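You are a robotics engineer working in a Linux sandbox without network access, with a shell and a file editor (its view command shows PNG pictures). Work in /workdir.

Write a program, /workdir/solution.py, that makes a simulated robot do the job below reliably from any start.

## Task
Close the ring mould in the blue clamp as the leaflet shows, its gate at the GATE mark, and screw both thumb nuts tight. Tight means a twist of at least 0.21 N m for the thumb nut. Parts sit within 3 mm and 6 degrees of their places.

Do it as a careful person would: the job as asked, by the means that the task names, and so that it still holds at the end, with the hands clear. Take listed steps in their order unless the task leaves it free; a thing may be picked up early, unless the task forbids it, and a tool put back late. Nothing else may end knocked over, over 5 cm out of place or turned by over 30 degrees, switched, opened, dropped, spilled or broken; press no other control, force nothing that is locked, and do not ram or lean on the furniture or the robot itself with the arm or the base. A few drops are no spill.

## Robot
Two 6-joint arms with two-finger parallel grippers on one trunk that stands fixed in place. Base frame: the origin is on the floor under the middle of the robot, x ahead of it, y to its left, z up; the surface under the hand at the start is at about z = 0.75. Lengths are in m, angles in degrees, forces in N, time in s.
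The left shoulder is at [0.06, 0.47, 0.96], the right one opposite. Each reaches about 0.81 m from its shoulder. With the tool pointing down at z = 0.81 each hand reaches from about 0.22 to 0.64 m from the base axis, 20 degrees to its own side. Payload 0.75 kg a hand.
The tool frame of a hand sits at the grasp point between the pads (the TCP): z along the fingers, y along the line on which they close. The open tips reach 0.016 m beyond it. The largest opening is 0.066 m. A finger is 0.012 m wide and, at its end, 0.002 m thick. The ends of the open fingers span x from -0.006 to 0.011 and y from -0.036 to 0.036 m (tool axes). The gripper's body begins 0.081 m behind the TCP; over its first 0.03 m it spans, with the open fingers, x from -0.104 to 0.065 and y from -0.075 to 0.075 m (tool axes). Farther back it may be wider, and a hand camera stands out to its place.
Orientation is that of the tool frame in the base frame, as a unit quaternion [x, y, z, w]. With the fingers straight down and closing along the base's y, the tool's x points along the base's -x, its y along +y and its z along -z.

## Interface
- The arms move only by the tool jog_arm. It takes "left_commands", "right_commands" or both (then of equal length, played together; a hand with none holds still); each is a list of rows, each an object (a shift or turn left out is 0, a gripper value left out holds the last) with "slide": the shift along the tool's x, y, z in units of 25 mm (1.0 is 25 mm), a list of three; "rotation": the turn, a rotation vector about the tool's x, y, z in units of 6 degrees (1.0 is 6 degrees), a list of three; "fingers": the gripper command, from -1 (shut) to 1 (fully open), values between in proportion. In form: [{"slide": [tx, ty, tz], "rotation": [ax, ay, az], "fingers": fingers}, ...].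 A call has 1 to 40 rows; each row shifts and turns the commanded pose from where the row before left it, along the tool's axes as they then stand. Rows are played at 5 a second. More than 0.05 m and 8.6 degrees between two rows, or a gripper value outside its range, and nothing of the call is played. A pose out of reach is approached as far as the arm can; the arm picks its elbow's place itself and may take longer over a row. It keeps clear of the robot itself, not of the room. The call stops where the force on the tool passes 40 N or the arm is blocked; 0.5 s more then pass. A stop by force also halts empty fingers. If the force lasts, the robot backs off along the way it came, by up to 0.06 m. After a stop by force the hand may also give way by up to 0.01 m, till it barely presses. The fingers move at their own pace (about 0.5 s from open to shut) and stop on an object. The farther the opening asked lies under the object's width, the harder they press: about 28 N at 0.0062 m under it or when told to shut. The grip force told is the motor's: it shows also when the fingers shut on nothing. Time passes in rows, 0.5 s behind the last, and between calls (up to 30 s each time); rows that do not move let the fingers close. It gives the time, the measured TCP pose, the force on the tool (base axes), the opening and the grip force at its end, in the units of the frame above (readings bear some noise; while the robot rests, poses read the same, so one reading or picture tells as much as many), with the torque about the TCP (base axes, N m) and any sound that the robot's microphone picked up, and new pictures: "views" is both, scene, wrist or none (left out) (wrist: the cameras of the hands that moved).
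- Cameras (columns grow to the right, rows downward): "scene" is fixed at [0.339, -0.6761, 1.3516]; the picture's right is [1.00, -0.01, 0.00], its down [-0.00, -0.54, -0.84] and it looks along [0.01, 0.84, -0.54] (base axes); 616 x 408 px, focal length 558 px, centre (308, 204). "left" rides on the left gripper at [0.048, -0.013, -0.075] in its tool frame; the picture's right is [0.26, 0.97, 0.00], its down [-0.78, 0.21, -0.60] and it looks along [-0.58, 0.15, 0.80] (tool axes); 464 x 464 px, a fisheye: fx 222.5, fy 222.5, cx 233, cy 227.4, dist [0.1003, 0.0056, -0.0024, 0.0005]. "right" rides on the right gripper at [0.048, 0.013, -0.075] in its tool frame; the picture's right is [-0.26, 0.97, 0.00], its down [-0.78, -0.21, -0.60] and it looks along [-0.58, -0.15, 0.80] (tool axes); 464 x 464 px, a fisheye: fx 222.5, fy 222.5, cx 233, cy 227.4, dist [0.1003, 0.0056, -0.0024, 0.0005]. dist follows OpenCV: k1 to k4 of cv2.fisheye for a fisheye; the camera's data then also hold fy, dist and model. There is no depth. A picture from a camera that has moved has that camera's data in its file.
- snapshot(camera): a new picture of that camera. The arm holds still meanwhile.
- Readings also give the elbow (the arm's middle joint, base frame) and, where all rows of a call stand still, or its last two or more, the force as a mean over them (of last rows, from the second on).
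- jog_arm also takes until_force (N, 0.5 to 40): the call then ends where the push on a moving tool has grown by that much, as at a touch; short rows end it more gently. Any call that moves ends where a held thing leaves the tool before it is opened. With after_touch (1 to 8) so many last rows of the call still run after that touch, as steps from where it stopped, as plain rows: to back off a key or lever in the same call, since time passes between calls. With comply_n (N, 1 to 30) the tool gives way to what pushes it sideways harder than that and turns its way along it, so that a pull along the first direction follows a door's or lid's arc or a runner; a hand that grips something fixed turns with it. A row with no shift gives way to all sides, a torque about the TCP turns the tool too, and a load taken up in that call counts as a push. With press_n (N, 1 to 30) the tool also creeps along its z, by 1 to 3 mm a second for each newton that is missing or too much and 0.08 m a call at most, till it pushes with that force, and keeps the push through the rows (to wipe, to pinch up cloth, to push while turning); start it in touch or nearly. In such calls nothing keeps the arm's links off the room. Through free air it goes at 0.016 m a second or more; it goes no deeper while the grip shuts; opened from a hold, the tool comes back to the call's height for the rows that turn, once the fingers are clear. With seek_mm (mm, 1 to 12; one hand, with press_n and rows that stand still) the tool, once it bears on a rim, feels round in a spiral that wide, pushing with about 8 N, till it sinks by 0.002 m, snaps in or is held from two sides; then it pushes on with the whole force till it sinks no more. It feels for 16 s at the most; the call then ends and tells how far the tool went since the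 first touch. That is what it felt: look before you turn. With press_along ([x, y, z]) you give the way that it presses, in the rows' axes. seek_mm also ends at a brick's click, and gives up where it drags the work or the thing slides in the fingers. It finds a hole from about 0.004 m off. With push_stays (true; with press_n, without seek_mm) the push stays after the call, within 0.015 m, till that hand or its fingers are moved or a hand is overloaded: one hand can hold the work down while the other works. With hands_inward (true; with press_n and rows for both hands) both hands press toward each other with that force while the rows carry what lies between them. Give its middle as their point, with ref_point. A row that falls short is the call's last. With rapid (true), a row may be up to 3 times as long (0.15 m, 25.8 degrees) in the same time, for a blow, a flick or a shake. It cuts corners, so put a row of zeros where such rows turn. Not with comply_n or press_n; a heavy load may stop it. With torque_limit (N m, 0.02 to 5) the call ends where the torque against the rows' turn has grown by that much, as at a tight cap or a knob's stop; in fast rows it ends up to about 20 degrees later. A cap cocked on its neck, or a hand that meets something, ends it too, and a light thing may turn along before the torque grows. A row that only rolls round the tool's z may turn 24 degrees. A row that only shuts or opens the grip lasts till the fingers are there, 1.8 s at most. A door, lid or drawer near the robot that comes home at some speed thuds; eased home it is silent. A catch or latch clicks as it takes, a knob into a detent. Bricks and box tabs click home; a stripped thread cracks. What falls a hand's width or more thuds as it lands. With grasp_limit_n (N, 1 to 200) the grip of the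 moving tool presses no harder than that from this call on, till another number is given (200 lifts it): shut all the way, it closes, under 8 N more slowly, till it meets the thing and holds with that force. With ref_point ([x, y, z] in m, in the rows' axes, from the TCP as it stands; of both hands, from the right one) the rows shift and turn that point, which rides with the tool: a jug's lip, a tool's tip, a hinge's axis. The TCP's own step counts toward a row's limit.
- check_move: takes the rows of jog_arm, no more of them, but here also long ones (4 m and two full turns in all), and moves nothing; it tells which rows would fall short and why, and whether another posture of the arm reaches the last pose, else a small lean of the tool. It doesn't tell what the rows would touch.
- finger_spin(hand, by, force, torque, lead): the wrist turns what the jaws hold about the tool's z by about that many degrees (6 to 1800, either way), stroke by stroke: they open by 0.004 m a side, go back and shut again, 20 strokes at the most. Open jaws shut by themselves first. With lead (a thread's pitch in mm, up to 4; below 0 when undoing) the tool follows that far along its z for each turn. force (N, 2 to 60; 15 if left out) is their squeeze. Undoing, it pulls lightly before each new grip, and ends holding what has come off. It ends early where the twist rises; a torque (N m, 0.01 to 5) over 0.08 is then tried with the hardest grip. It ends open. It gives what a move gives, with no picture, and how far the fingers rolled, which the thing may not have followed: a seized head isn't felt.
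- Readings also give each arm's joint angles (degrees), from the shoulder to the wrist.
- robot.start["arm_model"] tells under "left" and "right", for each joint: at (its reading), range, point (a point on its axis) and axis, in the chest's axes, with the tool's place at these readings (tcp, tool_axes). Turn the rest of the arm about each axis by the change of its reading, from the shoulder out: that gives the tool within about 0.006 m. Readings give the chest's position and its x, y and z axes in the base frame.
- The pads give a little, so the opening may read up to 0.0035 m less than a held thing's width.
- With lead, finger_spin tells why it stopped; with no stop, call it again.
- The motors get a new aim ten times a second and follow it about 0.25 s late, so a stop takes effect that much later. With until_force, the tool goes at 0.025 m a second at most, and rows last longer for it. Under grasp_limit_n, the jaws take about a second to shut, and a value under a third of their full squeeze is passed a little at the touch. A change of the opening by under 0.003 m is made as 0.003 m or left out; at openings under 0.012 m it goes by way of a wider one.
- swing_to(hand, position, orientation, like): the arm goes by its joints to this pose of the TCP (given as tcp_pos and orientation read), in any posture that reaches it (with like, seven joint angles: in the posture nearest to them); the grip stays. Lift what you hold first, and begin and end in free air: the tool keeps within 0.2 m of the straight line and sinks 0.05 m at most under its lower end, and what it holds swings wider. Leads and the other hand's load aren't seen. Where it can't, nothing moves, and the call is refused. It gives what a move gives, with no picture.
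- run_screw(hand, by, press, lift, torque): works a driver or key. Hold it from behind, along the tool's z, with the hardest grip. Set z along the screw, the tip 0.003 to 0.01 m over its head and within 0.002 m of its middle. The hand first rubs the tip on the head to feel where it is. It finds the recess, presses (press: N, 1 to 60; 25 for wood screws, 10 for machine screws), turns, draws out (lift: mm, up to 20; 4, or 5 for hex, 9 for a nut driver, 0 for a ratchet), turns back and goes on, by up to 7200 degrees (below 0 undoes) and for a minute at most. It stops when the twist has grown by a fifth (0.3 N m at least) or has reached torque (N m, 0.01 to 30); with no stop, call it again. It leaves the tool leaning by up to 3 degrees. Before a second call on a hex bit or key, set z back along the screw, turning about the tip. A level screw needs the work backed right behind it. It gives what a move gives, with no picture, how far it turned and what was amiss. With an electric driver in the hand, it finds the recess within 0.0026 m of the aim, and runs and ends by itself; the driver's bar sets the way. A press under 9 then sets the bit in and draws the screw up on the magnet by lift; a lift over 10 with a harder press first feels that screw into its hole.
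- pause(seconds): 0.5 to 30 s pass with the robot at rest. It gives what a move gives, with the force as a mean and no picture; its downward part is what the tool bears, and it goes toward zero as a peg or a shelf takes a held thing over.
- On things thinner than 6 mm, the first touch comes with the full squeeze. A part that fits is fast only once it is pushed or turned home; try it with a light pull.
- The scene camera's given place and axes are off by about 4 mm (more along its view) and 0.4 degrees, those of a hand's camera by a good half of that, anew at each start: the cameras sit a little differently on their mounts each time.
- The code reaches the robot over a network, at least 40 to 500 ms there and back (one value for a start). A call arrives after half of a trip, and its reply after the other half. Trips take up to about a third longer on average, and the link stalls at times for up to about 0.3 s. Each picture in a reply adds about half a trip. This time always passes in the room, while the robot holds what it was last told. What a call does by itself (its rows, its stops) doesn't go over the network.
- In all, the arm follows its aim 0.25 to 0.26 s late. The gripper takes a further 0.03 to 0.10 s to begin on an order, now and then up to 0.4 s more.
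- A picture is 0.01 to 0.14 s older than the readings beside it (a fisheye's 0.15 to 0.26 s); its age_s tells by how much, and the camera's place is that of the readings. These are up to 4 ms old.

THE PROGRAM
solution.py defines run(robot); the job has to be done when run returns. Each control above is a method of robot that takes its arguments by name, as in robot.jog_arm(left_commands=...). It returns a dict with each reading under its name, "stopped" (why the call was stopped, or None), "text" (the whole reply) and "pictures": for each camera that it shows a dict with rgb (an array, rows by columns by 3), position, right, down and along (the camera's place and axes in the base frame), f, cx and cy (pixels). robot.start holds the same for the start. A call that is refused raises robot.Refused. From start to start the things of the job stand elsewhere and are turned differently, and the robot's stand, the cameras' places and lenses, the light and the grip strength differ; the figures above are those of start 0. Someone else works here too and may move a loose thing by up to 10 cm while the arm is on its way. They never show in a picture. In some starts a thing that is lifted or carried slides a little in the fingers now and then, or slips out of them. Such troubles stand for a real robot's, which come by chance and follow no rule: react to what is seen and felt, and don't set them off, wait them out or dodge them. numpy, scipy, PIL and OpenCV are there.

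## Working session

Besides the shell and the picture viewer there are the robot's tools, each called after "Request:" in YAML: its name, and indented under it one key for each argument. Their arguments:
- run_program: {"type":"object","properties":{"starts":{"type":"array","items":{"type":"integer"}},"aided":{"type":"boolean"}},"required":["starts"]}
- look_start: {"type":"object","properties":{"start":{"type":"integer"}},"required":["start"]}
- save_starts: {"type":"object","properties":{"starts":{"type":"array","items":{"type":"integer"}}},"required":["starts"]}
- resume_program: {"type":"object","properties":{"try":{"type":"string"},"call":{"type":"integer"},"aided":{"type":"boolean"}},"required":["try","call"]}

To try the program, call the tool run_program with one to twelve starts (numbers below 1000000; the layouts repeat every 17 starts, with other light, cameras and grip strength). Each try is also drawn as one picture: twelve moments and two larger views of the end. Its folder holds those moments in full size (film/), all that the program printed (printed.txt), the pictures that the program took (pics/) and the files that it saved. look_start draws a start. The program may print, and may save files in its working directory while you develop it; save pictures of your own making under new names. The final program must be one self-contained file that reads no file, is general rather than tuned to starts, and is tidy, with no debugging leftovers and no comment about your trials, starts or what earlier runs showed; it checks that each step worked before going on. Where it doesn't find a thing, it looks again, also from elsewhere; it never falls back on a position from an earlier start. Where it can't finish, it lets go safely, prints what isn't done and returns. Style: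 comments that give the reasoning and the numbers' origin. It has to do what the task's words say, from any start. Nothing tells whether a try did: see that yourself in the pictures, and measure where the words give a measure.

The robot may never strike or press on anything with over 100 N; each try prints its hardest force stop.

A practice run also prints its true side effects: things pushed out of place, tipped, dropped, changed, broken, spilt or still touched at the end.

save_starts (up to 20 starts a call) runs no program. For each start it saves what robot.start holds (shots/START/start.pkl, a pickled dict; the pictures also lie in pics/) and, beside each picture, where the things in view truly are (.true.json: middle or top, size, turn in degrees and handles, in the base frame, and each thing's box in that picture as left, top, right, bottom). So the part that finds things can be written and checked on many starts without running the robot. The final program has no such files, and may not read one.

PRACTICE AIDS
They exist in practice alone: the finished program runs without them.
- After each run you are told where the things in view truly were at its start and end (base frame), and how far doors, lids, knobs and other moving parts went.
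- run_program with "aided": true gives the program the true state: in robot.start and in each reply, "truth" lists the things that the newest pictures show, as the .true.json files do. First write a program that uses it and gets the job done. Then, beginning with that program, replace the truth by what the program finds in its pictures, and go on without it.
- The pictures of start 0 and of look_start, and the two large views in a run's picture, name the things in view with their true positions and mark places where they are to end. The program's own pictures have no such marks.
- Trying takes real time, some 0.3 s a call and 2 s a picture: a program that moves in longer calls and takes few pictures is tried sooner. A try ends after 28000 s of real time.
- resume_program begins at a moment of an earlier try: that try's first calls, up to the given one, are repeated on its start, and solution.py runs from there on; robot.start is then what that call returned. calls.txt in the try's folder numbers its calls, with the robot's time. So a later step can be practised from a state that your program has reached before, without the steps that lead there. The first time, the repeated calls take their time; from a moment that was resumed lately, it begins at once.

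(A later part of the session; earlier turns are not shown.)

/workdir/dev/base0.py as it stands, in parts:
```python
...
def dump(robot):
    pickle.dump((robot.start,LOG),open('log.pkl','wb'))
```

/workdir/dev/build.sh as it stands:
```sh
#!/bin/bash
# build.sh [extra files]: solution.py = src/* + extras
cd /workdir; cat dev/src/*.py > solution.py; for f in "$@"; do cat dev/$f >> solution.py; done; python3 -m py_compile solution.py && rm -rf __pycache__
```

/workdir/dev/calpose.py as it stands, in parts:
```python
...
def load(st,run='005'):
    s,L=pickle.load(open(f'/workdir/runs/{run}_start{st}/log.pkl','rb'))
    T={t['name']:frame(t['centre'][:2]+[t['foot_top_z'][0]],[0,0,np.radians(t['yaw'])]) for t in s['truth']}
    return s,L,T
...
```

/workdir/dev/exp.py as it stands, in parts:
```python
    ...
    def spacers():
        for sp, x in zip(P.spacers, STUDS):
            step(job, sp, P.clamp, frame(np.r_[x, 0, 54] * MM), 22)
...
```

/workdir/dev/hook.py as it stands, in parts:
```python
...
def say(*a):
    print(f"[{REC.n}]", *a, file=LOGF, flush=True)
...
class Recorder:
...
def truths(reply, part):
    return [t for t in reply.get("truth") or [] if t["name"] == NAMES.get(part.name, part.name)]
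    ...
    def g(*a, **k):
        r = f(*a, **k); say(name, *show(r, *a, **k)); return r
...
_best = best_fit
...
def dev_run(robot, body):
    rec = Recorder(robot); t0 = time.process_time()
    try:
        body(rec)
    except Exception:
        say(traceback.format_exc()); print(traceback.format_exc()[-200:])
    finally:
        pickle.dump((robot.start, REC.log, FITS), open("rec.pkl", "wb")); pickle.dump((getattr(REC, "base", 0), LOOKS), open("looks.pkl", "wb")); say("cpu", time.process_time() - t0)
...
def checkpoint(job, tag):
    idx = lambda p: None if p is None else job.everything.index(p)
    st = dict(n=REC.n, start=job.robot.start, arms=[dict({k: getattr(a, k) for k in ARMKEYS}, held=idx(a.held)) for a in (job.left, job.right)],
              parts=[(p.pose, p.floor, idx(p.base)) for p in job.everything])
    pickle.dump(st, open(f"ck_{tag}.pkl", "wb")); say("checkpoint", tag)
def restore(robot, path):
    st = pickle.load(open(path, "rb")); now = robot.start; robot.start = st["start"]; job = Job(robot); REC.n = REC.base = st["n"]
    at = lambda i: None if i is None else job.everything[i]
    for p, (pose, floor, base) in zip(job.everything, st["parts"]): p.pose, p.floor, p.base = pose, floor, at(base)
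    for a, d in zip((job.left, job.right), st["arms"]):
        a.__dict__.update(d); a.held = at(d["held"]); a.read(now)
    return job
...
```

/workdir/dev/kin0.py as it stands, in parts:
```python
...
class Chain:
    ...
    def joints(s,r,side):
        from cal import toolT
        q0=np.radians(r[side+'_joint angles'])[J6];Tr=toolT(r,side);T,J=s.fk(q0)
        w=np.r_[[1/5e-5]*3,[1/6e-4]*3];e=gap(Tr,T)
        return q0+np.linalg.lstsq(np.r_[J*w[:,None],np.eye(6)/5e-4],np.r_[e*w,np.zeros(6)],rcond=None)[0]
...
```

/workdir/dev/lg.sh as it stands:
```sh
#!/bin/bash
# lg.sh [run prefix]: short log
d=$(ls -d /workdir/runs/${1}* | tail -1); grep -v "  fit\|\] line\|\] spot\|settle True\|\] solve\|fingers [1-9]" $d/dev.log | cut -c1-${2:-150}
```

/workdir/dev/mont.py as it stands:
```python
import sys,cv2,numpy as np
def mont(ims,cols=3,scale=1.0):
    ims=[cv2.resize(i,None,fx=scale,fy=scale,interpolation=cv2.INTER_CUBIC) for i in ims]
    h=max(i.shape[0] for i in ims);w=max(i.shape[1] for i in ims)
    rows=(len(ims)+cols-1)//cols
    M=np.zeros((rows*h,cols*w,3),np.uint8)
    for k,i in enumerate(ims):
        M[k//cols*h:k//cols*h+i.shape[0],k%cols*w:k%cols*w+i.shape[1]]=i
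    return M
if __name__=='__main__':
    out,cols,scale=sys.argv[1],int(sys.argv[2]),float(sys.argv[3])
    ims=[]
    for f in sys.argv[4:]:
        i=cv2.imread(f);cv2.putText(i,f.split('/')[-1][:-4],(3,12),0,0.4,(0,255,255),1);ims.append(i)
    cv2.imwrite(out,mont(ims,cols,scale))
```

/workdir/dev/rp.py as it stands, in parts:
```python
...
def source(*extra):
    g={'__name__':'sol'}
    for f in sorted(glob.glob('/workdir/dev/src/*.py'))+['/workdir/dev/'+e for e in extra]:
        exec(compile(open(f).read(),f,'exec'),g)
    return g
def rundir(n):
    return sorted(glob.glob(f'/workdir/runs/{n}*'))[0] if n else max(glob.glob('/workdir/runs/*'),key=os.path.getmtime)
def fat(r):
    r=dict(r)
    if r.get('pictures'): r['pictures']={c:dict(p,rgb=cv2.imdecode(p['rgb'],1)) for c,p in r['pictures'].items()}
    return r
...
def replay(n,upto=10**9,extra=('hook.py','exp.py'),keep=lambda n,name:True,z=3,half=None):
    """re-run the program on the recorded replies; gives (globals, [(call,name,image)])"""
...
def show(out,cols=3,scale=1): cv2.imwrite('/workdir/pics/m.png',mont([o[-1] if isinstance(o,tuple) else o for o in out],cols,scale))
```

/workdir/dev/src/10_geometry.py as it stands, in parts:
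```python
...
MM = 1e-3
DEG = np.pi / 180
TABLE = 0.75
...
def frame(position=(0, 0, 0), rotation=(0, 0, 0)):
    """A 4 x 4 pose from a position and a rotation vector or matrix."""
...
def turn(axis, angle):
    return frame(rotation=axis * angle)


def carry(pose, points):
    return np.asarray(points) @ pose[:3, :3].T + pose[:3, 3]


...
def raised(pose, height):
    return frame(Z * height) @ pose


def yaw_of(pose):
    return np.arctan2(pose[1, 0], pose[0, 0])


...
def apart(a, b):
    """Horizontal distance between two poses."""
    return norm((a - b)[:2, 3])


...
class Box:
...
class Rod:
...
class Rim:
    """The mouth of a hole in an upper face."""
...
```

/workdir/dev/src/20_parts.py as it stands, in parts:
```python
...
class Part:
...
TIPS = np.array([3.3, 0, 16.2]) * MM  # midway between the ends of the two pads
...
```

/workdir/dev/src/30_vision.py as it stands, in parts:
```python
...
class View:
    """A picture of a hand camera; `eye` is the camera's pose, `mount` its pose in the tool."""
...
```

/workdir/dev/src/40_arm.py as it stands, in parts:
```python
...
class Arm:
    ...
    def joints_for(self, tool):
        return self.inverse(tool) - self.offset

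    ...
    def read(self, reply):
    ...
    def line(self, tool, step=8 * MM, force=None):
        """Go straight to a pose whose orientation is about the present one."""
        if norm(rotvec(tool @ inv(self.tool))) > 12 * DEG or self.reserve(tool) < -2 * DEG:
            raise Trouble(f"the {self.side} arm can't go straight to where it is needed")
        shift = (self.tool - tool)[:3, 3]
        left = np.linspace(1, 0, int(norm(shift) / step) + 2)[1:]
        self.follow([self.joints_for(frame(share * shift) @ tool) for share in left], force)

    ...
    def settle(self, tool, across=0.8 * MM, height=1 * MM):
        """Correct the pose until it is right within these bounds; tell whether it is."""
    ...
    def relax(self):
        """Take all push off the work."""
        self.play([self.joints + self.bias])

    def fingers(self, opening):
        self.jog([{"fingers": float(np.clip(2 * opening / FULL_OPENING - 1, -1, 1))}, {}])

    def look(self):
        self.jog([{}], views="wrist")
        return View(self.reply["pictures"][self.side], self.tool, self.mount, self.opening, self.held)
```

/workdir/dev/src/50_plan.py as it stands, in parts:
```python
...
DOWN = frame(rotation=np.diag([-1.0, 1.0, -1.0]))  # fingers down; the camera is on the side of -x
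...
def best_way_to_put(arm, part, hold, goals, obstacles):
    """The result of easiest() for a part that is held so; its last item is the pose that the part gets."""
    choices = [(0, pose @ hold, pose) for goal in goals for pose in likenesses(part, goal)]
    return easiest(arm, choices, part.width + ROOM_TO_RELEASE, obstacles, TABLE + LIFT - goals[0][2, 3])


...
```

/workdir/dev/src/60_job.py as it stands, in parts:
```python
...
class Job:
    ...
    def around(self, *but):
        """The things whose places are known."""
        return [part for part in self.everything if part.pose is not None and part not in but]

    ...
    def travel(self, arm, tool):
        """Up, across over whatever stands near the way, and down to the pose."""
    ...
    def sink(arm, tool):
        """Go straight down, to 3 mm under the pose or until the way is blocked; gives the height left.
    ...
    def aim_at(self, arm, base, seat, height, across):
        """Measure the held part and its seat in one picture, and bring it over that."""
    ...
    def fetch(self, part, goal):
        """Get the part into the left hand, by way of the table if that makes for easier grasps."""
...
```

```bash
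cd /workdir; dev/lg.sh 0 300
```

```text
[548] [[-175.0, 175.0], [-104.0, 70.0], [0.0, 0.0], [2.0, 178.0], [-175.0, 175.0], [-105.0, 126.0], [-175.0, 175.0]]
[550] first axis [-55.17   0.42  80.22] roll 155.4 lag -0.4 tq -0.105 0.0272 [0.49, 0.132, 0.829] 146.0 0 [-166.0]
[556] fingers 0.0 -> 27.0
[558] turned 469 axis [-54.65  -0.13  79.88] roll 155.3 lag -0.3 tq -0.060 0.027 [0.49, 0.132, 0.828] -168.0 0 [-166.0]
[563] fingers 0.0 -> 27.5
[565] turned 778 axis [-55.71   0.1   79.46] roll 155.4 lag -0.4 tq -0.020 0.0272 [0.49, 0.132, 0.827] -121.0 0 [-166.0]
[571] fingers 0.0 -> 27.2
[573] turned 1087 axis [-55.78  -0.06  77.6 ] roll 155.4 lag -0.4 tq -0.050 0.0272 [0.49, 0.132, 0.826] -77.0 0 [-166.0]
[577] fingers 0.0 -> 27.4
[579] turned 1395 axis [-55.66   0.06  78.13] roll 155.2 lag -0.2 tq -0.080 0.0272 [0.49, 0.132, 0.824] -32.0 0 [-166.0]
[584] fingers 0.0 -> 27.5
[586] turned 1703 axis [-56.09  -0.89  74.34] roll 155.2 lag -0.2 tq -0.061 0.0272 [0.49, 0.133, 0.823] 13.0 0 [-165.0]
[593] fingers 0.0 -> 27.5
[595] turned 2012 axis [-56.55  -0.78  75.93] roll 155.5 lag -0.5 tq -0.031 0.0272 [0.49, 0.133, 0.822] 58.0 0 [-165.0]
[600] fingers 0.0 -> 27.4
[602] turned 2321 axis [-56.67  -0.55  72.96] roll 155.5 lag -0.5 tq -0.100 0.0272 [0.49, 0.133, 0.821] 104.0 0 [-165.0]
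[607] fingers 0.0 -> 27.5
[609] turned 2628 axis [-56.6   -0.84  71.82] roll 155.6 lag -0.6 tq -0.090 0.0272 [0.49, 0.133, 0.82] 150.0 0 [-165.0]
[614] fingers 0.0 -> 27.7
[616] turned 2937 axis [-56.7   -1.12  71.33] roll 155.5 lag -0.5 tq -0.080 0.0274 [0.489, 0.134, 0.819] -162.0 0 [-165.0]
[616] checkpoint snug
[618] tight axis [-56.68  -1.01  71.34] roll 158.5 lag -0.5 tq -0.061 0.0274 [0.489, 0.134, 0.819] -166.0 0 [-165.0]
[620] tight axis [-56.65  -0.94  71.31] roll 161.3 lag -0.3 tq -0.070 0.0274 [0.489, 0.134, 0.819] -168.0 0 [-165.0]
[622] tight axis [-56.56  -0.79  71.39] roll 164.6 lag -0.6 tq -0.029 0.0274 [0.489, 0.134, 0.819] -172.0 0 [-165.0]
[624] tight axis [-56.49  -0.75  71.43] roll 167.4 lag -0.4 tq -0.079 0.0274 [0.489, 0.134, 0.819] -175.0 0 [-165.0]
[626] tight axis [-56.5   -0.66  71.43] roll 170.2 lag -0.2 tq -0.100 0.0274 [0.489, 0.134, 0.819] -178.0 0 [-165.0]
[628] tight axis [-56.63  -0.73  71.13] roll 173.7 lag -0.7 tq -0.081 0.0274 [0.489, 0.134, 0.819] 179.0 0 [-165.0]
[630] tight axis [-56.54  -0.79  71.19] roll 174.9 lag 1.1 tq -0.090 0.0274 [0.489, 0.134, 0.819] 177.0 0 [-165.0]
[632] tight axis [-56.68  -0.64  71.12] roll 175.0 lag 4.0 tq -0.061 0.0272 [0.489, 0.134, 0.819] 176.0 0 [-165.0]
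[634] tight axis [-56.7   -0.71  71.06] roll 175.3 lag 6.7 tq -0.031 0.0272 [0.489, 0.134, 0.819] 175.0 0 [-165.0]
[636] tight axis [-56.67  -0.69  71.01] roll 175.3 lag 9.7 tq -0.083 0.0272 [0.489, 0.134, 0.819] 174.0 0 [-165.0]
[638] tight axis [-56.69  -0.68  71.13] roll 175.2 lag 12.8 tq -0.083 0.0272 [0.489, 0.134, 0.819] 173.0 0 [-165.0]
[640] tight axis [-56.59  -0.75  71.23] roll 175.2 lag 15.8 tq -0.094 0.0272 [0.489, 0.134, 0.819] 172.0 0 [-165.0]
[642] tight axis [-56.5   -0.74  71.28] roll 175.2 lag 18.8 tq -0.065 0.0272 [0.489, 0.134, 0.819] 171.0 0 [-165.0]
[644] tight axis [-56.35  -0.94  71.27] roll 175.1 lag 21.9 tq -0.056 0.0272 [0.489, 0.134, 0.819] 171.0 0 [-165.0]
[644] cpu 1.49993332
```

```bash
cd /workdir
ls -t pics | head -20 | tr '\n' ' '; python3 - <<'E'
import cv2
i=cv2.imread('/workdir/shots/10/pics/000_scene.png')[50:360,0:230];cv2.imwrite('/workdir/pics/m.png',cv2.resize(i,None,fx=3,fy=3,interpolation=cv2.INTER_CUBIC))
E
```

```text
m.png f2.png f0.png m2.png lefts.png leaf.png scenes2.png scenes1.png scenes0.png 
```

View /workdir/pics/m.png

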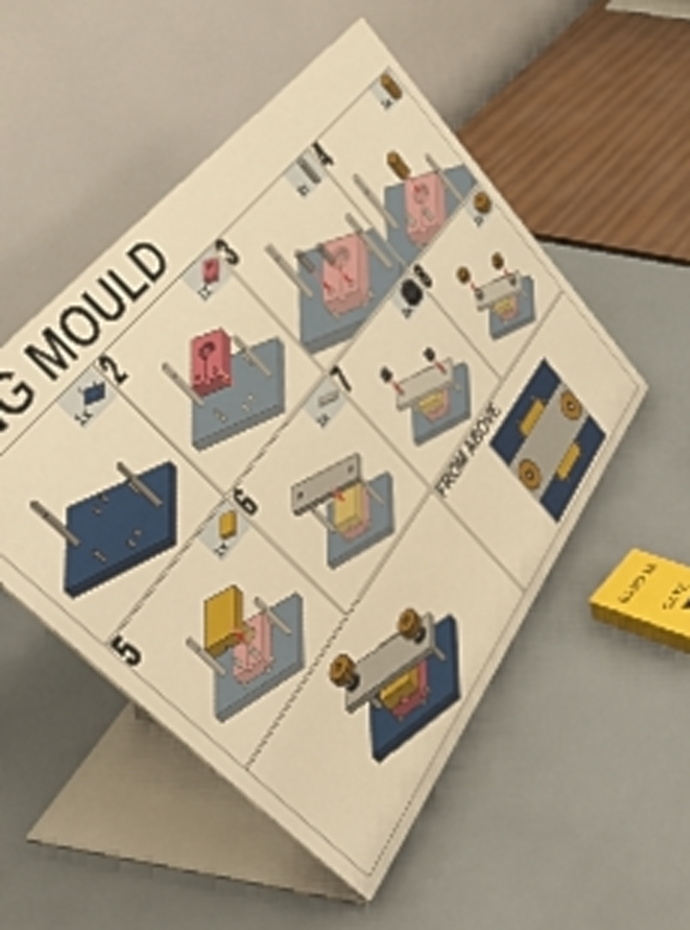

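```bash
cd /workdir; cat > dev/exp_nut.py <<'E'
def body(robot):
    job = restore(robot, "/workdir/runs/026_start0/ck_spacers.pkl"); P = job.parts; L = job.left
    def tq(): return np.array(L.reply["left_torque"]) @ L.tool[:3, 2]
    def state(tag, nut):
        v = L.look(); ts = truths(L.reply, nut); t = min(ts, key=lambda t: norm(t["centre"][:2] - L.tool[:2, 3])) if ts else {}
        pose = frame(carry(P.clamp.pose, [nut.x * MM, 0, (71.5 - 1.25 * nut.turned / 360) * MM]))
        f = _best(v, nut, [pose], (2, 2, 3, .3, .3, 4), job.around(*P.nuts)); g = _best(v, P.plate, [P.plate.pose], (2, 2, 3, 2, 2, 2), job.around(*P.nuts))
        say(tag, f"turned {nut.turned:.0f} lag {(L.aim - L.joints)[5] / DEG:.1f} tq {tq():.3f}", L.opening, t.get("centre"), t.get("yaw"), t.get("tilt"), [(x["centre"][2], x["tilt"]) for x in truths(L.reply, P.plate)],
            "seen", carry(inv(g.pose), f.pose[:3, 3]) / MM, f"{f.match:.2f} {g.match:.2f}", L.reply.get("sound"))
    def roll(by, step, **o):
        n = int(abs(by) / step) + 1; q = L.joints[5]
        r = robot.jog_arm(left_commands=[{"rotation": [0, 0, by / n / 6]}] * n, **o); L.read(r); L.aim[5] += by * DEG
        if r["stopped"]: L.aim = L.joints.copy(); say([l for l in r["text"].split("\n") if not l.startswith(("left_", "right_", "chest", "t:"))])
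        return (L.joints[5] - q) / DEG
    def over(nut, q6):
        z = 71.5 - 1.25 * nut.turned / 360 + 9
        T = frame(carry(P.clamp.pose, [nut.x * MM, 0, z * MM]), Z * yaw_of(L.tool @ DOWN)) @ DOWN @ frame(-TIPS * Z)
        return T @ turn(Z, q6 * DEG - L.joints_for(T)[5])
    def regrip(nut, q6):
        L.fingers(38 * MM)
        if apart(L.tool, over(nut, q6)) > .02:
            L.line(raised(L.tool, .025)); job.travel(L, raised(over(nut, q6), .025)); L.line(over(nut, q6))
        else: roll(q6 - L.aim[5] / DEG, 23)
        L.settle(over(nut, q6), 1 * MM, 1 * MM); L.relax(); L.fingers(0)
    for nut, x in zip(P.nuts, (-55, 55)):
        seat = frame([x * MM, 0, 71.5 * MM]); nut.x = x
        job.fetch(nut, P.clamp.pose @ seat)
        cost, _, pose = best_way_to_put(L, nut, inv(L.grip), [P.clamp.pose @ seat], job.around(nut)); seat = inv(P.clamp.pose) @ pose
        job.travel(L, raised(pose @ inv(L.grip), .027)); job.aim_at(L, P.clamp, seat, .015, 1.5 * MM); job.aim_at(L, P.clamp, seat, .008, .9 * MM)
        job.sink(L, P.clamp.pose @ seat @ inv(L.grip)); L.relax(); L.held = None; nut.turned = 0; state("on", nut)
        nut.turned += roll(155 - L.aim[5] / DEG, 23); state("first", nut)
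        while nut.turned < 1800:
            regrip(nut, -155); nut.turned += roll(min(310, 1810 - nut.turned), 23); state("run", nut)
        L.fingers(38 * MM); state("open", nut); L.line(raised(L.tool, .025)); state("above", nut)
    checkpoint(job, "down"); pickle.dump([n.turned for n in P.nuts], open("turned.pkl", "wb"))
    for k in range(3):
        for nut in P.nuts:
            regrip(nut, -100)
            for i in range(10):
                nut.turned += roll(10, 3); say(f"  {nut.turned:.0f} tq {tq():.3f} lag {(L.aim - L.joints)[5] / DEG:.1f}", L.reply.get("sound"))
                if tq() < -0.25 or tq() > 0.2: break
            state("step", nut); L.relax()
def run(robot):
    dev_run(robot, body)
E
dev/build.sh hook.py exp_nut.py
```

```text
(no output)
```

Request:
resume_program:
  try: "026_start0"
  call: 491
  aided: true

```text
start 0: the program ran to its end; ended at 1221 s after 175 calls; force stops 0; side effects: mould nut0 is still touched; mould nut0 does not stay where it was left; picture: runs/029_start0/film.png
truly, at the start (base frame, m): mould clamp middle [0.437, 0.118, 0.788], turned -166.0 degrees; pink mould half middle [0.29, 0.145, 0.758], turned 114.0 degrees; brass core middle [0.318, -0.118, 0.772], turned -104.0 degrees; yellow mould half middle [0.457, 0.238, 0.758], turned 83.0 degrees; pressure plate middle [0.493, -0.088, 0.766], turned -87.0 degrees; locating pin middle [0.334, -0.039, 0.766], turned -104.0 degrees; spacer middle [0.372, -0.059, 0.767], turned -104.0 degrees; locating pin middle [0.324, -0.078, 0.766], turned -104.0 degrees; spacer middle [0.358, -0.117, 0.767], turned -104.0 degrees; thumb nut middle [0.416, -0.07, 0.77], turned -104.0 degrees; thumb nut middle [0.402, -0.128, 0.77], turned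 -104.0 degrees; fittings board middle [0.368, -0.089, 0.756], turned -104.0 degrees; plate rest middle [0.493, -0.088, 0.756], turned -87.0 degrees; mould leaflet middle [0.747, 0.174, 0.883], turned -75.0 degrees; ring case middle [0.44, 0.485, 0.769], turned -89.0 degrees; ring case middle [0.355, 0.485, 0.769], turned -94.0 degrees
truly, at the end (base frame, m): mould clamp middle [0.437, 0.119, 0.788], turned -166.0 degrees; pink mould half middle [0.437, 0.118, 0.772], turned -166.0 degrees; yellow mould half middle [0.438, 0.118, 0.788], turned -165.0 degrees; pressure plate middle [0.438, 0.118, 0.8], turned 14.0 degrees; spacer middle [0.384, 0.105, 0.809], turned 64.0 degrees; spacer middle [0.49, 0.132, 0.809], turned -58.0 degrees; thumb nut middle [0.386, 0.102, 0.842], turned -75.0 degrees; thumb nut middle [0.393, 0.217, 0.758], turned 67.0 degrees; fittings board middle [0.367, -0.088, 0.756], turned -103.0 degrees; plate rest middle [0.493, -0.088, 0.756], turned -87.0 degrees; counterweight middle [0.525, -0.531, 0.767], turned -90.0 degrees; mould leaflet middle [0.747, 0.174, 0.883], turned -75.0 degrees; weight board middle [0.555, -0.565, 0.765], turned -90.0 degrees; ring case middle [0.355, 0.485, 0.769], turned -94.0 degrees; ring case middle [0.525, 0.485, 0.769], turned -86.0 degrees; counterweight middle [0.595, -0.599, 0.767], turned -90.0 degrees
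rn r
  File "solution.py", line 616, in line
    raise Trouble(f"the {self.side} arm can't go straight to where it is needed")
<run_path>.Trouble: the left arm can't go straight to where it is needed
```

```bash
cd /workdir; dev/lg.sh 0 200 | grep -v fingers | sed 's/ None$//'
```

```text
[494] take thumb nut right cost 0.2 lean 0 [45.31 50.44 73.85  0.49 54.54 -3.22]
[519] sink left 2.13
[522] take thumb nut left cost 0.0 lean 0 [-66.83  56.87  64.15   5.63  60.38  -3.78]
[539] settle False [ 0.08 -0.59  0.77]
[557] settle False [-1.01  0.86 -1.4 ]
[560] sink left 6.60
[562] on turned 0 lag -0.4 tq -0.010 0.027 [0.494, 0.129, 0.834] -56.0 0 [(0.8, 0)] seen [55.7  -2.02 18.53] 0.53 0.77
[564] first turned 160 lag -0.1 tq -0.040 0.027 [0.486, 0.134, 0.835] 143.0 1 [(0.8, 0)] seen [50.31  3.57 15.52] 0.44 0.85
[573] run turned 470 lag -0.1 tq -0.070 0.0 [0.393, 0.217, 0.758] 67.0 180 [(0.8, 0)] seen [54.17  1.16 24.82] 0.11 0.97
[581] run turned 779 lag 0.3 tq -0.050 0.0 [0.393, 0.217, 0.758] 67.0 180 [(0.8, 0)] seen [54.59  0.55 21.39] 0.14 0.97
[588] run turned 1088 lag 0.0 tq -0.040 0.0 [0.393, 0.217, 0.758] 67.0 180 [(0.8, 0)] seen [54.38 -0.12 20.52] 0.20 1.00
[595] run turned 1398 lag 0.1 tq -0.030 0.0 [0.393, 0.217, 0.758] 67.0 180 [(0.8, 0)] seen [55.61  1.71 19.32] 0.22 0.95
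[602] STOP jog_arm stopped in row 11 (left hand): the held thing left the tool; the commanded pose is now the measured one False
[602] ["left joints allow a turn about the tool's z of: [90.0, -250.0]", 'stopped in row 11 (left hand): the held thing left the tool; the commanded pose is now the measured one']
[603] run turned 1634 lag -0.5 tq 0.020 0.0 [0.393, 0.217, 0.758] 67.0 180 [(0.8, 0)] seen [56.3  -0.21 21.09] 0.24 1.00
[615] run turned 1809 lag -0.2 tq -0.029 0.0072 [0.393, 0.217, 0.758] 67.0 180 [(0.8, 0)] seen [53.58 -0.14 16.99] 0.34 0.69
[617] open turned 1809 lag -0.1 tq -0.030 0.0382 [0.393, 0.217, 0.758] 67.0 180 [(0.8, 0)] seen [55.25  0.14 15.37] 0.18 0.76
[619] above turned 1809 lag -0.2 tq -0.030 0.0382 [0.393, 0.217, 0.758] 67.0 180 [(0.8, 0)] seen [56.92 -3.24  6.12] 0.42 0.88
[622] take thumb nut right cost 0.2 lean 0 [48.57 59.83 55.43  0.53 63.52  0.01]
[645] sink left 1.13
[648] take thumb nut left cost 0.0 lean 1 [-66.54  56.39  64.77   5.01  59.86  -3.01]
[666] Traceback (most recent call last):
  File "solution.py", line 1215, in dev_run
    body(rec)
    ~~~~^^^^^
  File "solution.py", line 1275, in body
    job.travel(L, raised(pose @ inv(L.grip), .027)); job.aim_at(L, P.clamp, seat, .015, 1.5 * MM); job.aim_at(L, P.clamp, seat, .008, .9 * MM)
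                                                                                                   ~~~~~~~~~~^^^^^^^^^^^^^^^^^^^^^^^^^^^^^^^^^
  File "solution.py", line 1099, in aim_at
    arm.settle(raised(base.pose @ seat @ inv(arm.grip), height), across)
    ~~~~~~~~~~^^^^^^^^^^^^^^^^^^^^^^^^^^^^^^^^^^^^^^^^^^^^^^^^^^^^^^^^^^
  File "solution.py", line 1187, in g
    r = f(*a, **k); say(name, *show(r, *a, **k)); return r
  File "solution.py", line 642, in settle
    self.steer(tool)
    ~~~~~~~~~~^^^^^^
  File "solution.py", line 630, in steer
    self.line(frame(pivot, np.cross(lever, gap) / (lever @ lever)) @ frame(-pivot) @ tool, force=force)
    ~~~~~~~~~^^^^^^^^^^^^^^^^^^^^^^^^^^^^^^^^^^^^^^^^^^^^^^^^^^^^^^^^^^^^^^^^^^^^^^^^^^^^^^^^^^^^^^^^^^
  File "solution.py", line 1187, in g
    r = f(*a, **k); say(name, *show(r, *a, **k)); return r
  File "solution.py", line 616, in line
    raise Trouble(f"the {self.side} arm can't go straight to where it is needed")
<run_path>.Trouble: the left arm can't go straight to where it is needed

[666] cpu 7.916664450000001
```

```bash
cd /workdir; awk '/^\[522\]/,/^\[562\]/' runs/029_start0/dev.log | grep -v "line l" | cut -c1-110; awk '/^\[648\]/,/^\[666\]/' runs/029_start0/dev.log | cut -c1-110 | grep -v "^ "| tail -12; cat dev/inhand.py; python3 - <<'E'
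import sys;sys.path.insert(0,'dev')
from rp import *
g,out=replay('029',extra=('hook.py','exp_nut.py'),keep=lambda n,name:name=='thumb nut',z=4,half=220)
print([(o[0]+491) for o in out])
show([o for o in out if 522<o[0]+491<562 or o[0]+491>648],4,.75)
E
```

```text
[522] line r err [-0.14  0.53  1.13  0.38 -0.17 -0.12] F None bias [ 0.07 -0.84  0.55  0.4  -0.48 -0.25]
[522] take thumb nut left cost 0.0 lean 0 [-66.83  56.87  64.15   5.63  60.38  -3.78]
[526] fingers 42.0 -> 41.8
[527]   fit thumb nut share 1.00 match 0.80 score 0.66 [-1.25  0.53  1.47  0.05 -0.16  0.  ]
[529] settle True [-0.37  0.9   0.01]
[530]   fit thumb nut share 1.00 match 0.82 score 0.65 [-0.11 -0.24  2.1   0.06 -0.3   0.  ]
[531] settle True [-0.51  0.82  0.05]
[539] settle False [ 0.08 -0.59  0.77]
[541] fingers 0.0 -> 27.0
[545]   fit thumb nut share 0.86 match 0.38 score 0.23 [ 2.64 -0.    0.86 -1.7  -7.5   0.07]
[545]   fit clamp share 0.75 match 0.98 score 0.85 [0.28 0.44 0.83 0.13 0.07 0.17]
[548] settle True [-0.61  0.58  0.47]
[549]   fit thumb nut share 0.88 match 0.36 score 0.25 [-1.41 -0.1   4.23 -0.94  1.88  0.01]
[549]   fit clamp share 0.72 match 0.95 score 0.70 [-0.45 -0.09  0.62  0.13 -0.02 -0.04]
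[557] settle False [-1.01  0.86 -1.4 ]
[560] sink left 6.60
[562] on turned 0 lag -0.4 tq -0.010 0.027 [0.494, 0.129, 0.834] -56.0 0 [(0.8, 0)] seen [55.7  -2.02 18.53] 0
[657] line l err [-0.94  0.07  0.92  0.11  0.11 -0.02] F None bias [ 0.06 -0.16 -0.21 -0.73  0.09  0.26]
[657] settle True [-0.97  0.11  0.93]
[658] line l err [ 0.29 -0.64  0.44  0.07 -0.13 -0.22] F None bias [ 0.06 -0.12 -0.31 -0.67  0.17  0.28]
[658] settle True [ 0.34 -0.61  0.44]
[660] fingers 0.0 -> 27.2
[661] line l err [ 0.35 -0.24  2.41 -0.04 -0.05  0.23] F None bias [ 0.06 -0.22 -0.37 -0.66  0.29  0.22]
[662] line l err [-0.13 -0.8   1.97 -0.35 -0.04 -0.05] F None bias [ 0.06 -0.38 -0.35 -0.75  0.2   0.32]
[664]   fit thumb nut share 0.88 match 0.27 score 0.16 [-0.55  0.03  0.92  1.21 -0.7  -0.04]
[664]   fit clamp share 0.74 match 0.97 score 0.62 [-0.52 -0.84 -0.33  0.05 -0.1   0.15]
[665] line l err [ 0.68 -0.01 -0.73 -0.17 -0.22  0.23] F None bias [ 0.08  0.06 -0.72 -0.35  0.4   0.13]
[665] settle True [ 0.77 -0.08 -0.73]
[666]   fit thumb nut share 0.85 match 0.64 score 0.45 [  2.09  -1.07   3.97   2.16 -12.76  -0.55]
"""refit held parts in recorded looks"""
import sys;sys.path.insert(0,'/workdir/dev')
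from rp import *
os.chdir('/tmp/rp');g=source('hook.py');g['say']=lambda *a:None;ims=[];inv=np.linalg.inv
d=rundir(sys.argv[1]);want=[int(a) for a in sys.argv[2:]]
start,log,_=pickle.load(open(d+'/rec.pkl','rb'));base,looks=pickle.load(open(d+'/looks.pkl','rb'))
P=g['make_parts']();every={p.name:p for e in vars(P).values() for p in(e if isinstance(e,list) else[e])}
for n,side,tool,mount,op,cal,held,grip in looks:
    if held and(not want or n in want):
        p=every[held];v=g['View'](fat(log[n-1-base][2])['pictures'][side],tool,mount,op,p)
        r=g['best_fit'](v,p,[tool@grip],(2,.4,2,1.5,4,1),(),tool@g['frame'](g['TIPS']))
        print(n,held,f'{r.share:.2f} {r.match:.2f} {r.score:.2f}',getattr(r,'change',np.zeros(6))/np.repeat([1e-3,np.pi/180],3))
        im=draw(g,v,p,r.pose,(),z=6 if p.radius<.011 else 4 if p.round else 2 if p.radius<.05 else 1,half=200);cv2.putText(im,str(n),(3,14),0,.5,(0,255,255),1);ims.append(im)
show(ims[:12],3)
ile "/workdir/dev/src/40_arm.py", line 126, in line
    raise Trouble(f"the {self.side} arm can't go straight to where it is needed")
sol.Trouble: the left arm can't go straight to where it is needed

[498, 500, 510, 527, 530, 545, 549, 626, 628, 638, 653, 656, 664, 666]
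```

View /workdir/pics/m.png

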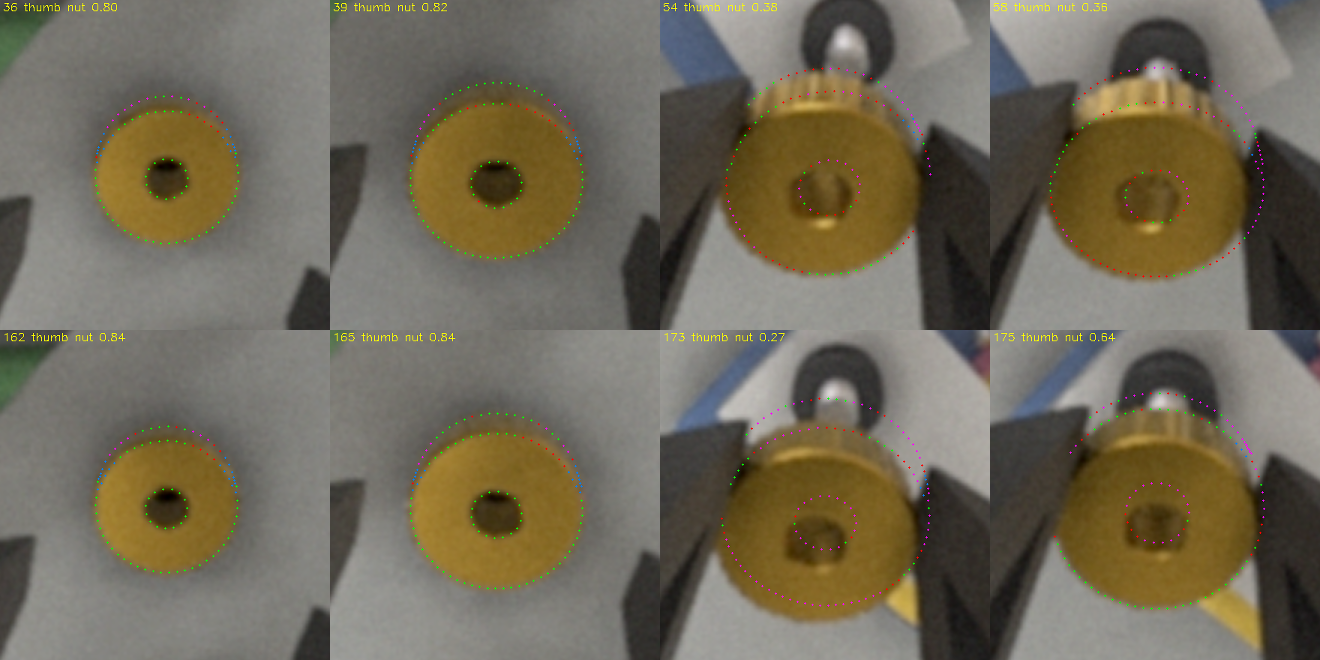

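```bash
cd /workdir; cat > dev/an8.py <<'E'
import sys;sys.path.insert(0,'/workdir/dev')
from rp import *
os.chdir('/tmp/rp');g=source('hook.py');g['say']=lambda *a:None;globals().update({k:g[k] for k in 'frame MM DEG Z X Y carry inv norm View Part Rod Rim TIPS TABLE _best p6'.split()})
def looks(run):
    d=rundir(run);start,log,fits=pickle.load(open(d+'/rec.pkl','rb'));base,L=pickle.load(open(d+'/looks.pkl','rb'))
    for n,side,tool,mount,op,cal,held,grip in L:
        yield n,side,tool,mount,op,held,grip,fat(log[n-1-base][2]),[f for f in fits if f[0]==n]
if __name__=='__main__':
  V=[];H=[]
  for run in('026','029'):
    for n,side,tool,mount,op,held,grip,r,fits in looks(run):
        f=[f for f in fits if f[1]=='thumb nut']
        if f and not held and f[0][4]>.7 and f[0][3][2,3]<.78:
            pose=f[0][3].copy();pose[2,3]=.75 if pose[2,3]<.757 else .762;V.append((n,View(r['pictures'][side],tool,mount,op),pose))
        if held=='thumb nut':H.append((n,side,tool,mount,op,grip,r))
  print([t['size'] for t in r['truth'] if 'nut' in t['name']],[v[0] for v in V])
  for d,ch in[(30,.8),(30,.4),(30,0),(30.5,.8),(30.5,.4),(31,.8)]:
    p=Part('n',[Rod(d,6,16,chamfer=ch),Rod(16,0,6)],[Rim(8.6,16)],'brass',24)
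    R=[_best(v,p,[pose],(3,3,4,.3,.3,4),()) for n,v,pose in V]
    print(d,ch,np.array([(r.pose[2,3]-v[2][2,3])/MM for r,v in zip(R,V)]),np.mean([r.score for r in R]).round(3))
  pickle.dump(H,open('/tmp/rp/H.pkl','wb'))
E
python3 dev/an8.py
```

```text
[[0.03, 0.03, 0.016], [0.03, 0.03, 0.016]] [498, 500, 525, 527, 498, 500, 527, 530, 626, 628, 653, 656]
30 0.8 [2.58 2.29 2.39 2.76 2.41 1.89 2.58 2.63 2.76 2.19 2.89 2.6 ] 0.631
30 0.4 [ 0.97  0.9  -0.17  0.95  0.89  0.57  0.25  0.94  1.27  0.78  0.4   0.77] 0.661
30 0 [-0.56 -0.24 -2.02 -0.61 -0.54 -0.8  -1.75 -0.57 -0.3  -0.43 -1.65 -0.72] 0.676
30.5 0.8 [0.45 0.52 0.35 1.03 0.36 0.17 0.46 0.93 0.71 0.5  0.77 0.87] 0.631
30.5 0.4 [-1.02 -0.83 -2.3  -0.72 -1.07 -1.15 -1.82 -0.74 -0.74 -0.9  -1.7  -0.94] 0.658
31 0.8 [-1.54 -1.23 -1.77 -0.65 -1.56 -1.59 -1.6  -0.75 -1.29 -1.27 -1.36 -0.79] 0.628
```

```bash
cd /workdir; cat > dev/an9.py <<'E'
from an8 import *
from collections import defaultdict
V=defaultdict(list);H=[]
for run in('020','021','022','026','029'):
  try:
    for n,side,tool,mount,op,held,grip,r,fits in looks(run):
        for f in fits[:1]:
          if not held and f[4]>.7 and f[3][2,3]<.77 and n>60 and norm((tool-f[3])[:3,3])<.09:
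            pose=g['level'](f[3]);pose[2,3]=.75 if pose[2,3]<.755 else .762 if pose[2,3]>.759 else .756
            if pose[2,3]>.76 and 'half' in f[1]:continue
            V[f[1]].append((n,View(r['pictures'][side],tool,mount,op),pose))
        if held:H.append((run,n,held,side,tool,mount,op,grip,r))
  except Exception as e:print(run,e)
pickle.dump(H,open('/tmp/rp/H.pkl','wb'))
P=g['make_parts']();Box=g['Box']
def half(w,l,p):return Part('h',[Box(w,l,0,16)],p.lines,p.hue)
C={'pink half':[half(48,73,P.pink),half(48.4,73.4,P.pink),half(48,74,P.pink)],'yellow half':[half(48,73,P.yellow),half(48.4,73.4,P.yellow),half(48,74,P.yellow)],'pressure plate':[P.plate],
 'spacer':[P.spacers[0]],'brass core':[Part('c',[Rod(18,0,20,chamfer=c)],hue='brass',turns=24) for c in(1,.7,1.3)]}
for k,ps in C.items():
    for p in ps:
        R=[_best(v,p,[pose],(3,3,4,.3,.3,4),()) for n,v,pose in V[k]]
        print(k,np.array([(r.pose[2,3]-v[2][2,3])/MM for r,v in zip(R,V[k])]),np.mean([r.score for r in R]).round(3))
print({t['name']:t['size'] for h in H for t in h[-1]['truth']})
E
cd dev; python3 an9.py
```

```text
Traceback (most recent call last):
  File "/workdir/dev/an9.py", line 21, in <module>
    R=[_best(v,p,[pose],(3,3,4,.3,.3,4),()) for n,v,pose in V[k]]
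       ^^^^^
NameError: name '_best' is not defined
```

```bash
cd /workdir/dev; sed -i 's/^from an8 import \*/from an8 import *\nfrom an8 import _best/' an9.py; python3 an9.py
```

```text
pink half [-1.27  1.93  1.71  1.81  1.42] 0.924
pink half [-2.09  1.03  1.03  0.93  0.77] 0.924
pink half [-2.04  1.11  1.21  0.94  0.93] 0.805
yellow half [2.73 2.55] 0.787
yellow half [1.63 1.69] 0.786
yellow half [2.76 2.55] 0.614
pressure plate [-0.14 -0.16  0.67  0.58 -0.06 -0.22  0.5   0.7 ] 0.928
spacer [-3.56 -2.88 -0.48 -0.57 -0.41 -0.71] 0.59
brass core [-1.56 -1.86] 0.678
brass core [-2.7  -2.68] 0.648
brass core [-0.56 -0.52] 0.653
{'mould clamp': [0.14, 0.11, 0.076], 'pink mould half': [0.048, 0.073, 0.016], 'brass core': [0.018, 0.018, 0.02], 'yellow mould half': [0.048, 0.073, 0.016], 'pressure plate': [0.14, 0.048, 0.008], 'locating pin': [0.008, 0.008, 0.02], 'spacer': [0.02, 0.02, 0.01], 'thumb nut': [0.03, 0.03, 0.016], 'ring case': [0.04, 0.04, 0.026], 'pad': [0.156, 0.25, 0.006], 'plate rest': [0.082, 0.06, 0.012], 'fittings board': [0.12, 0.13, 0.012], 'mould leaflet': [0.42, 0.193, 0.265], 'counterweight': [0.046, 0.046, 0.014], 'weight board': [0.13, 0.25, 0.03]}
```

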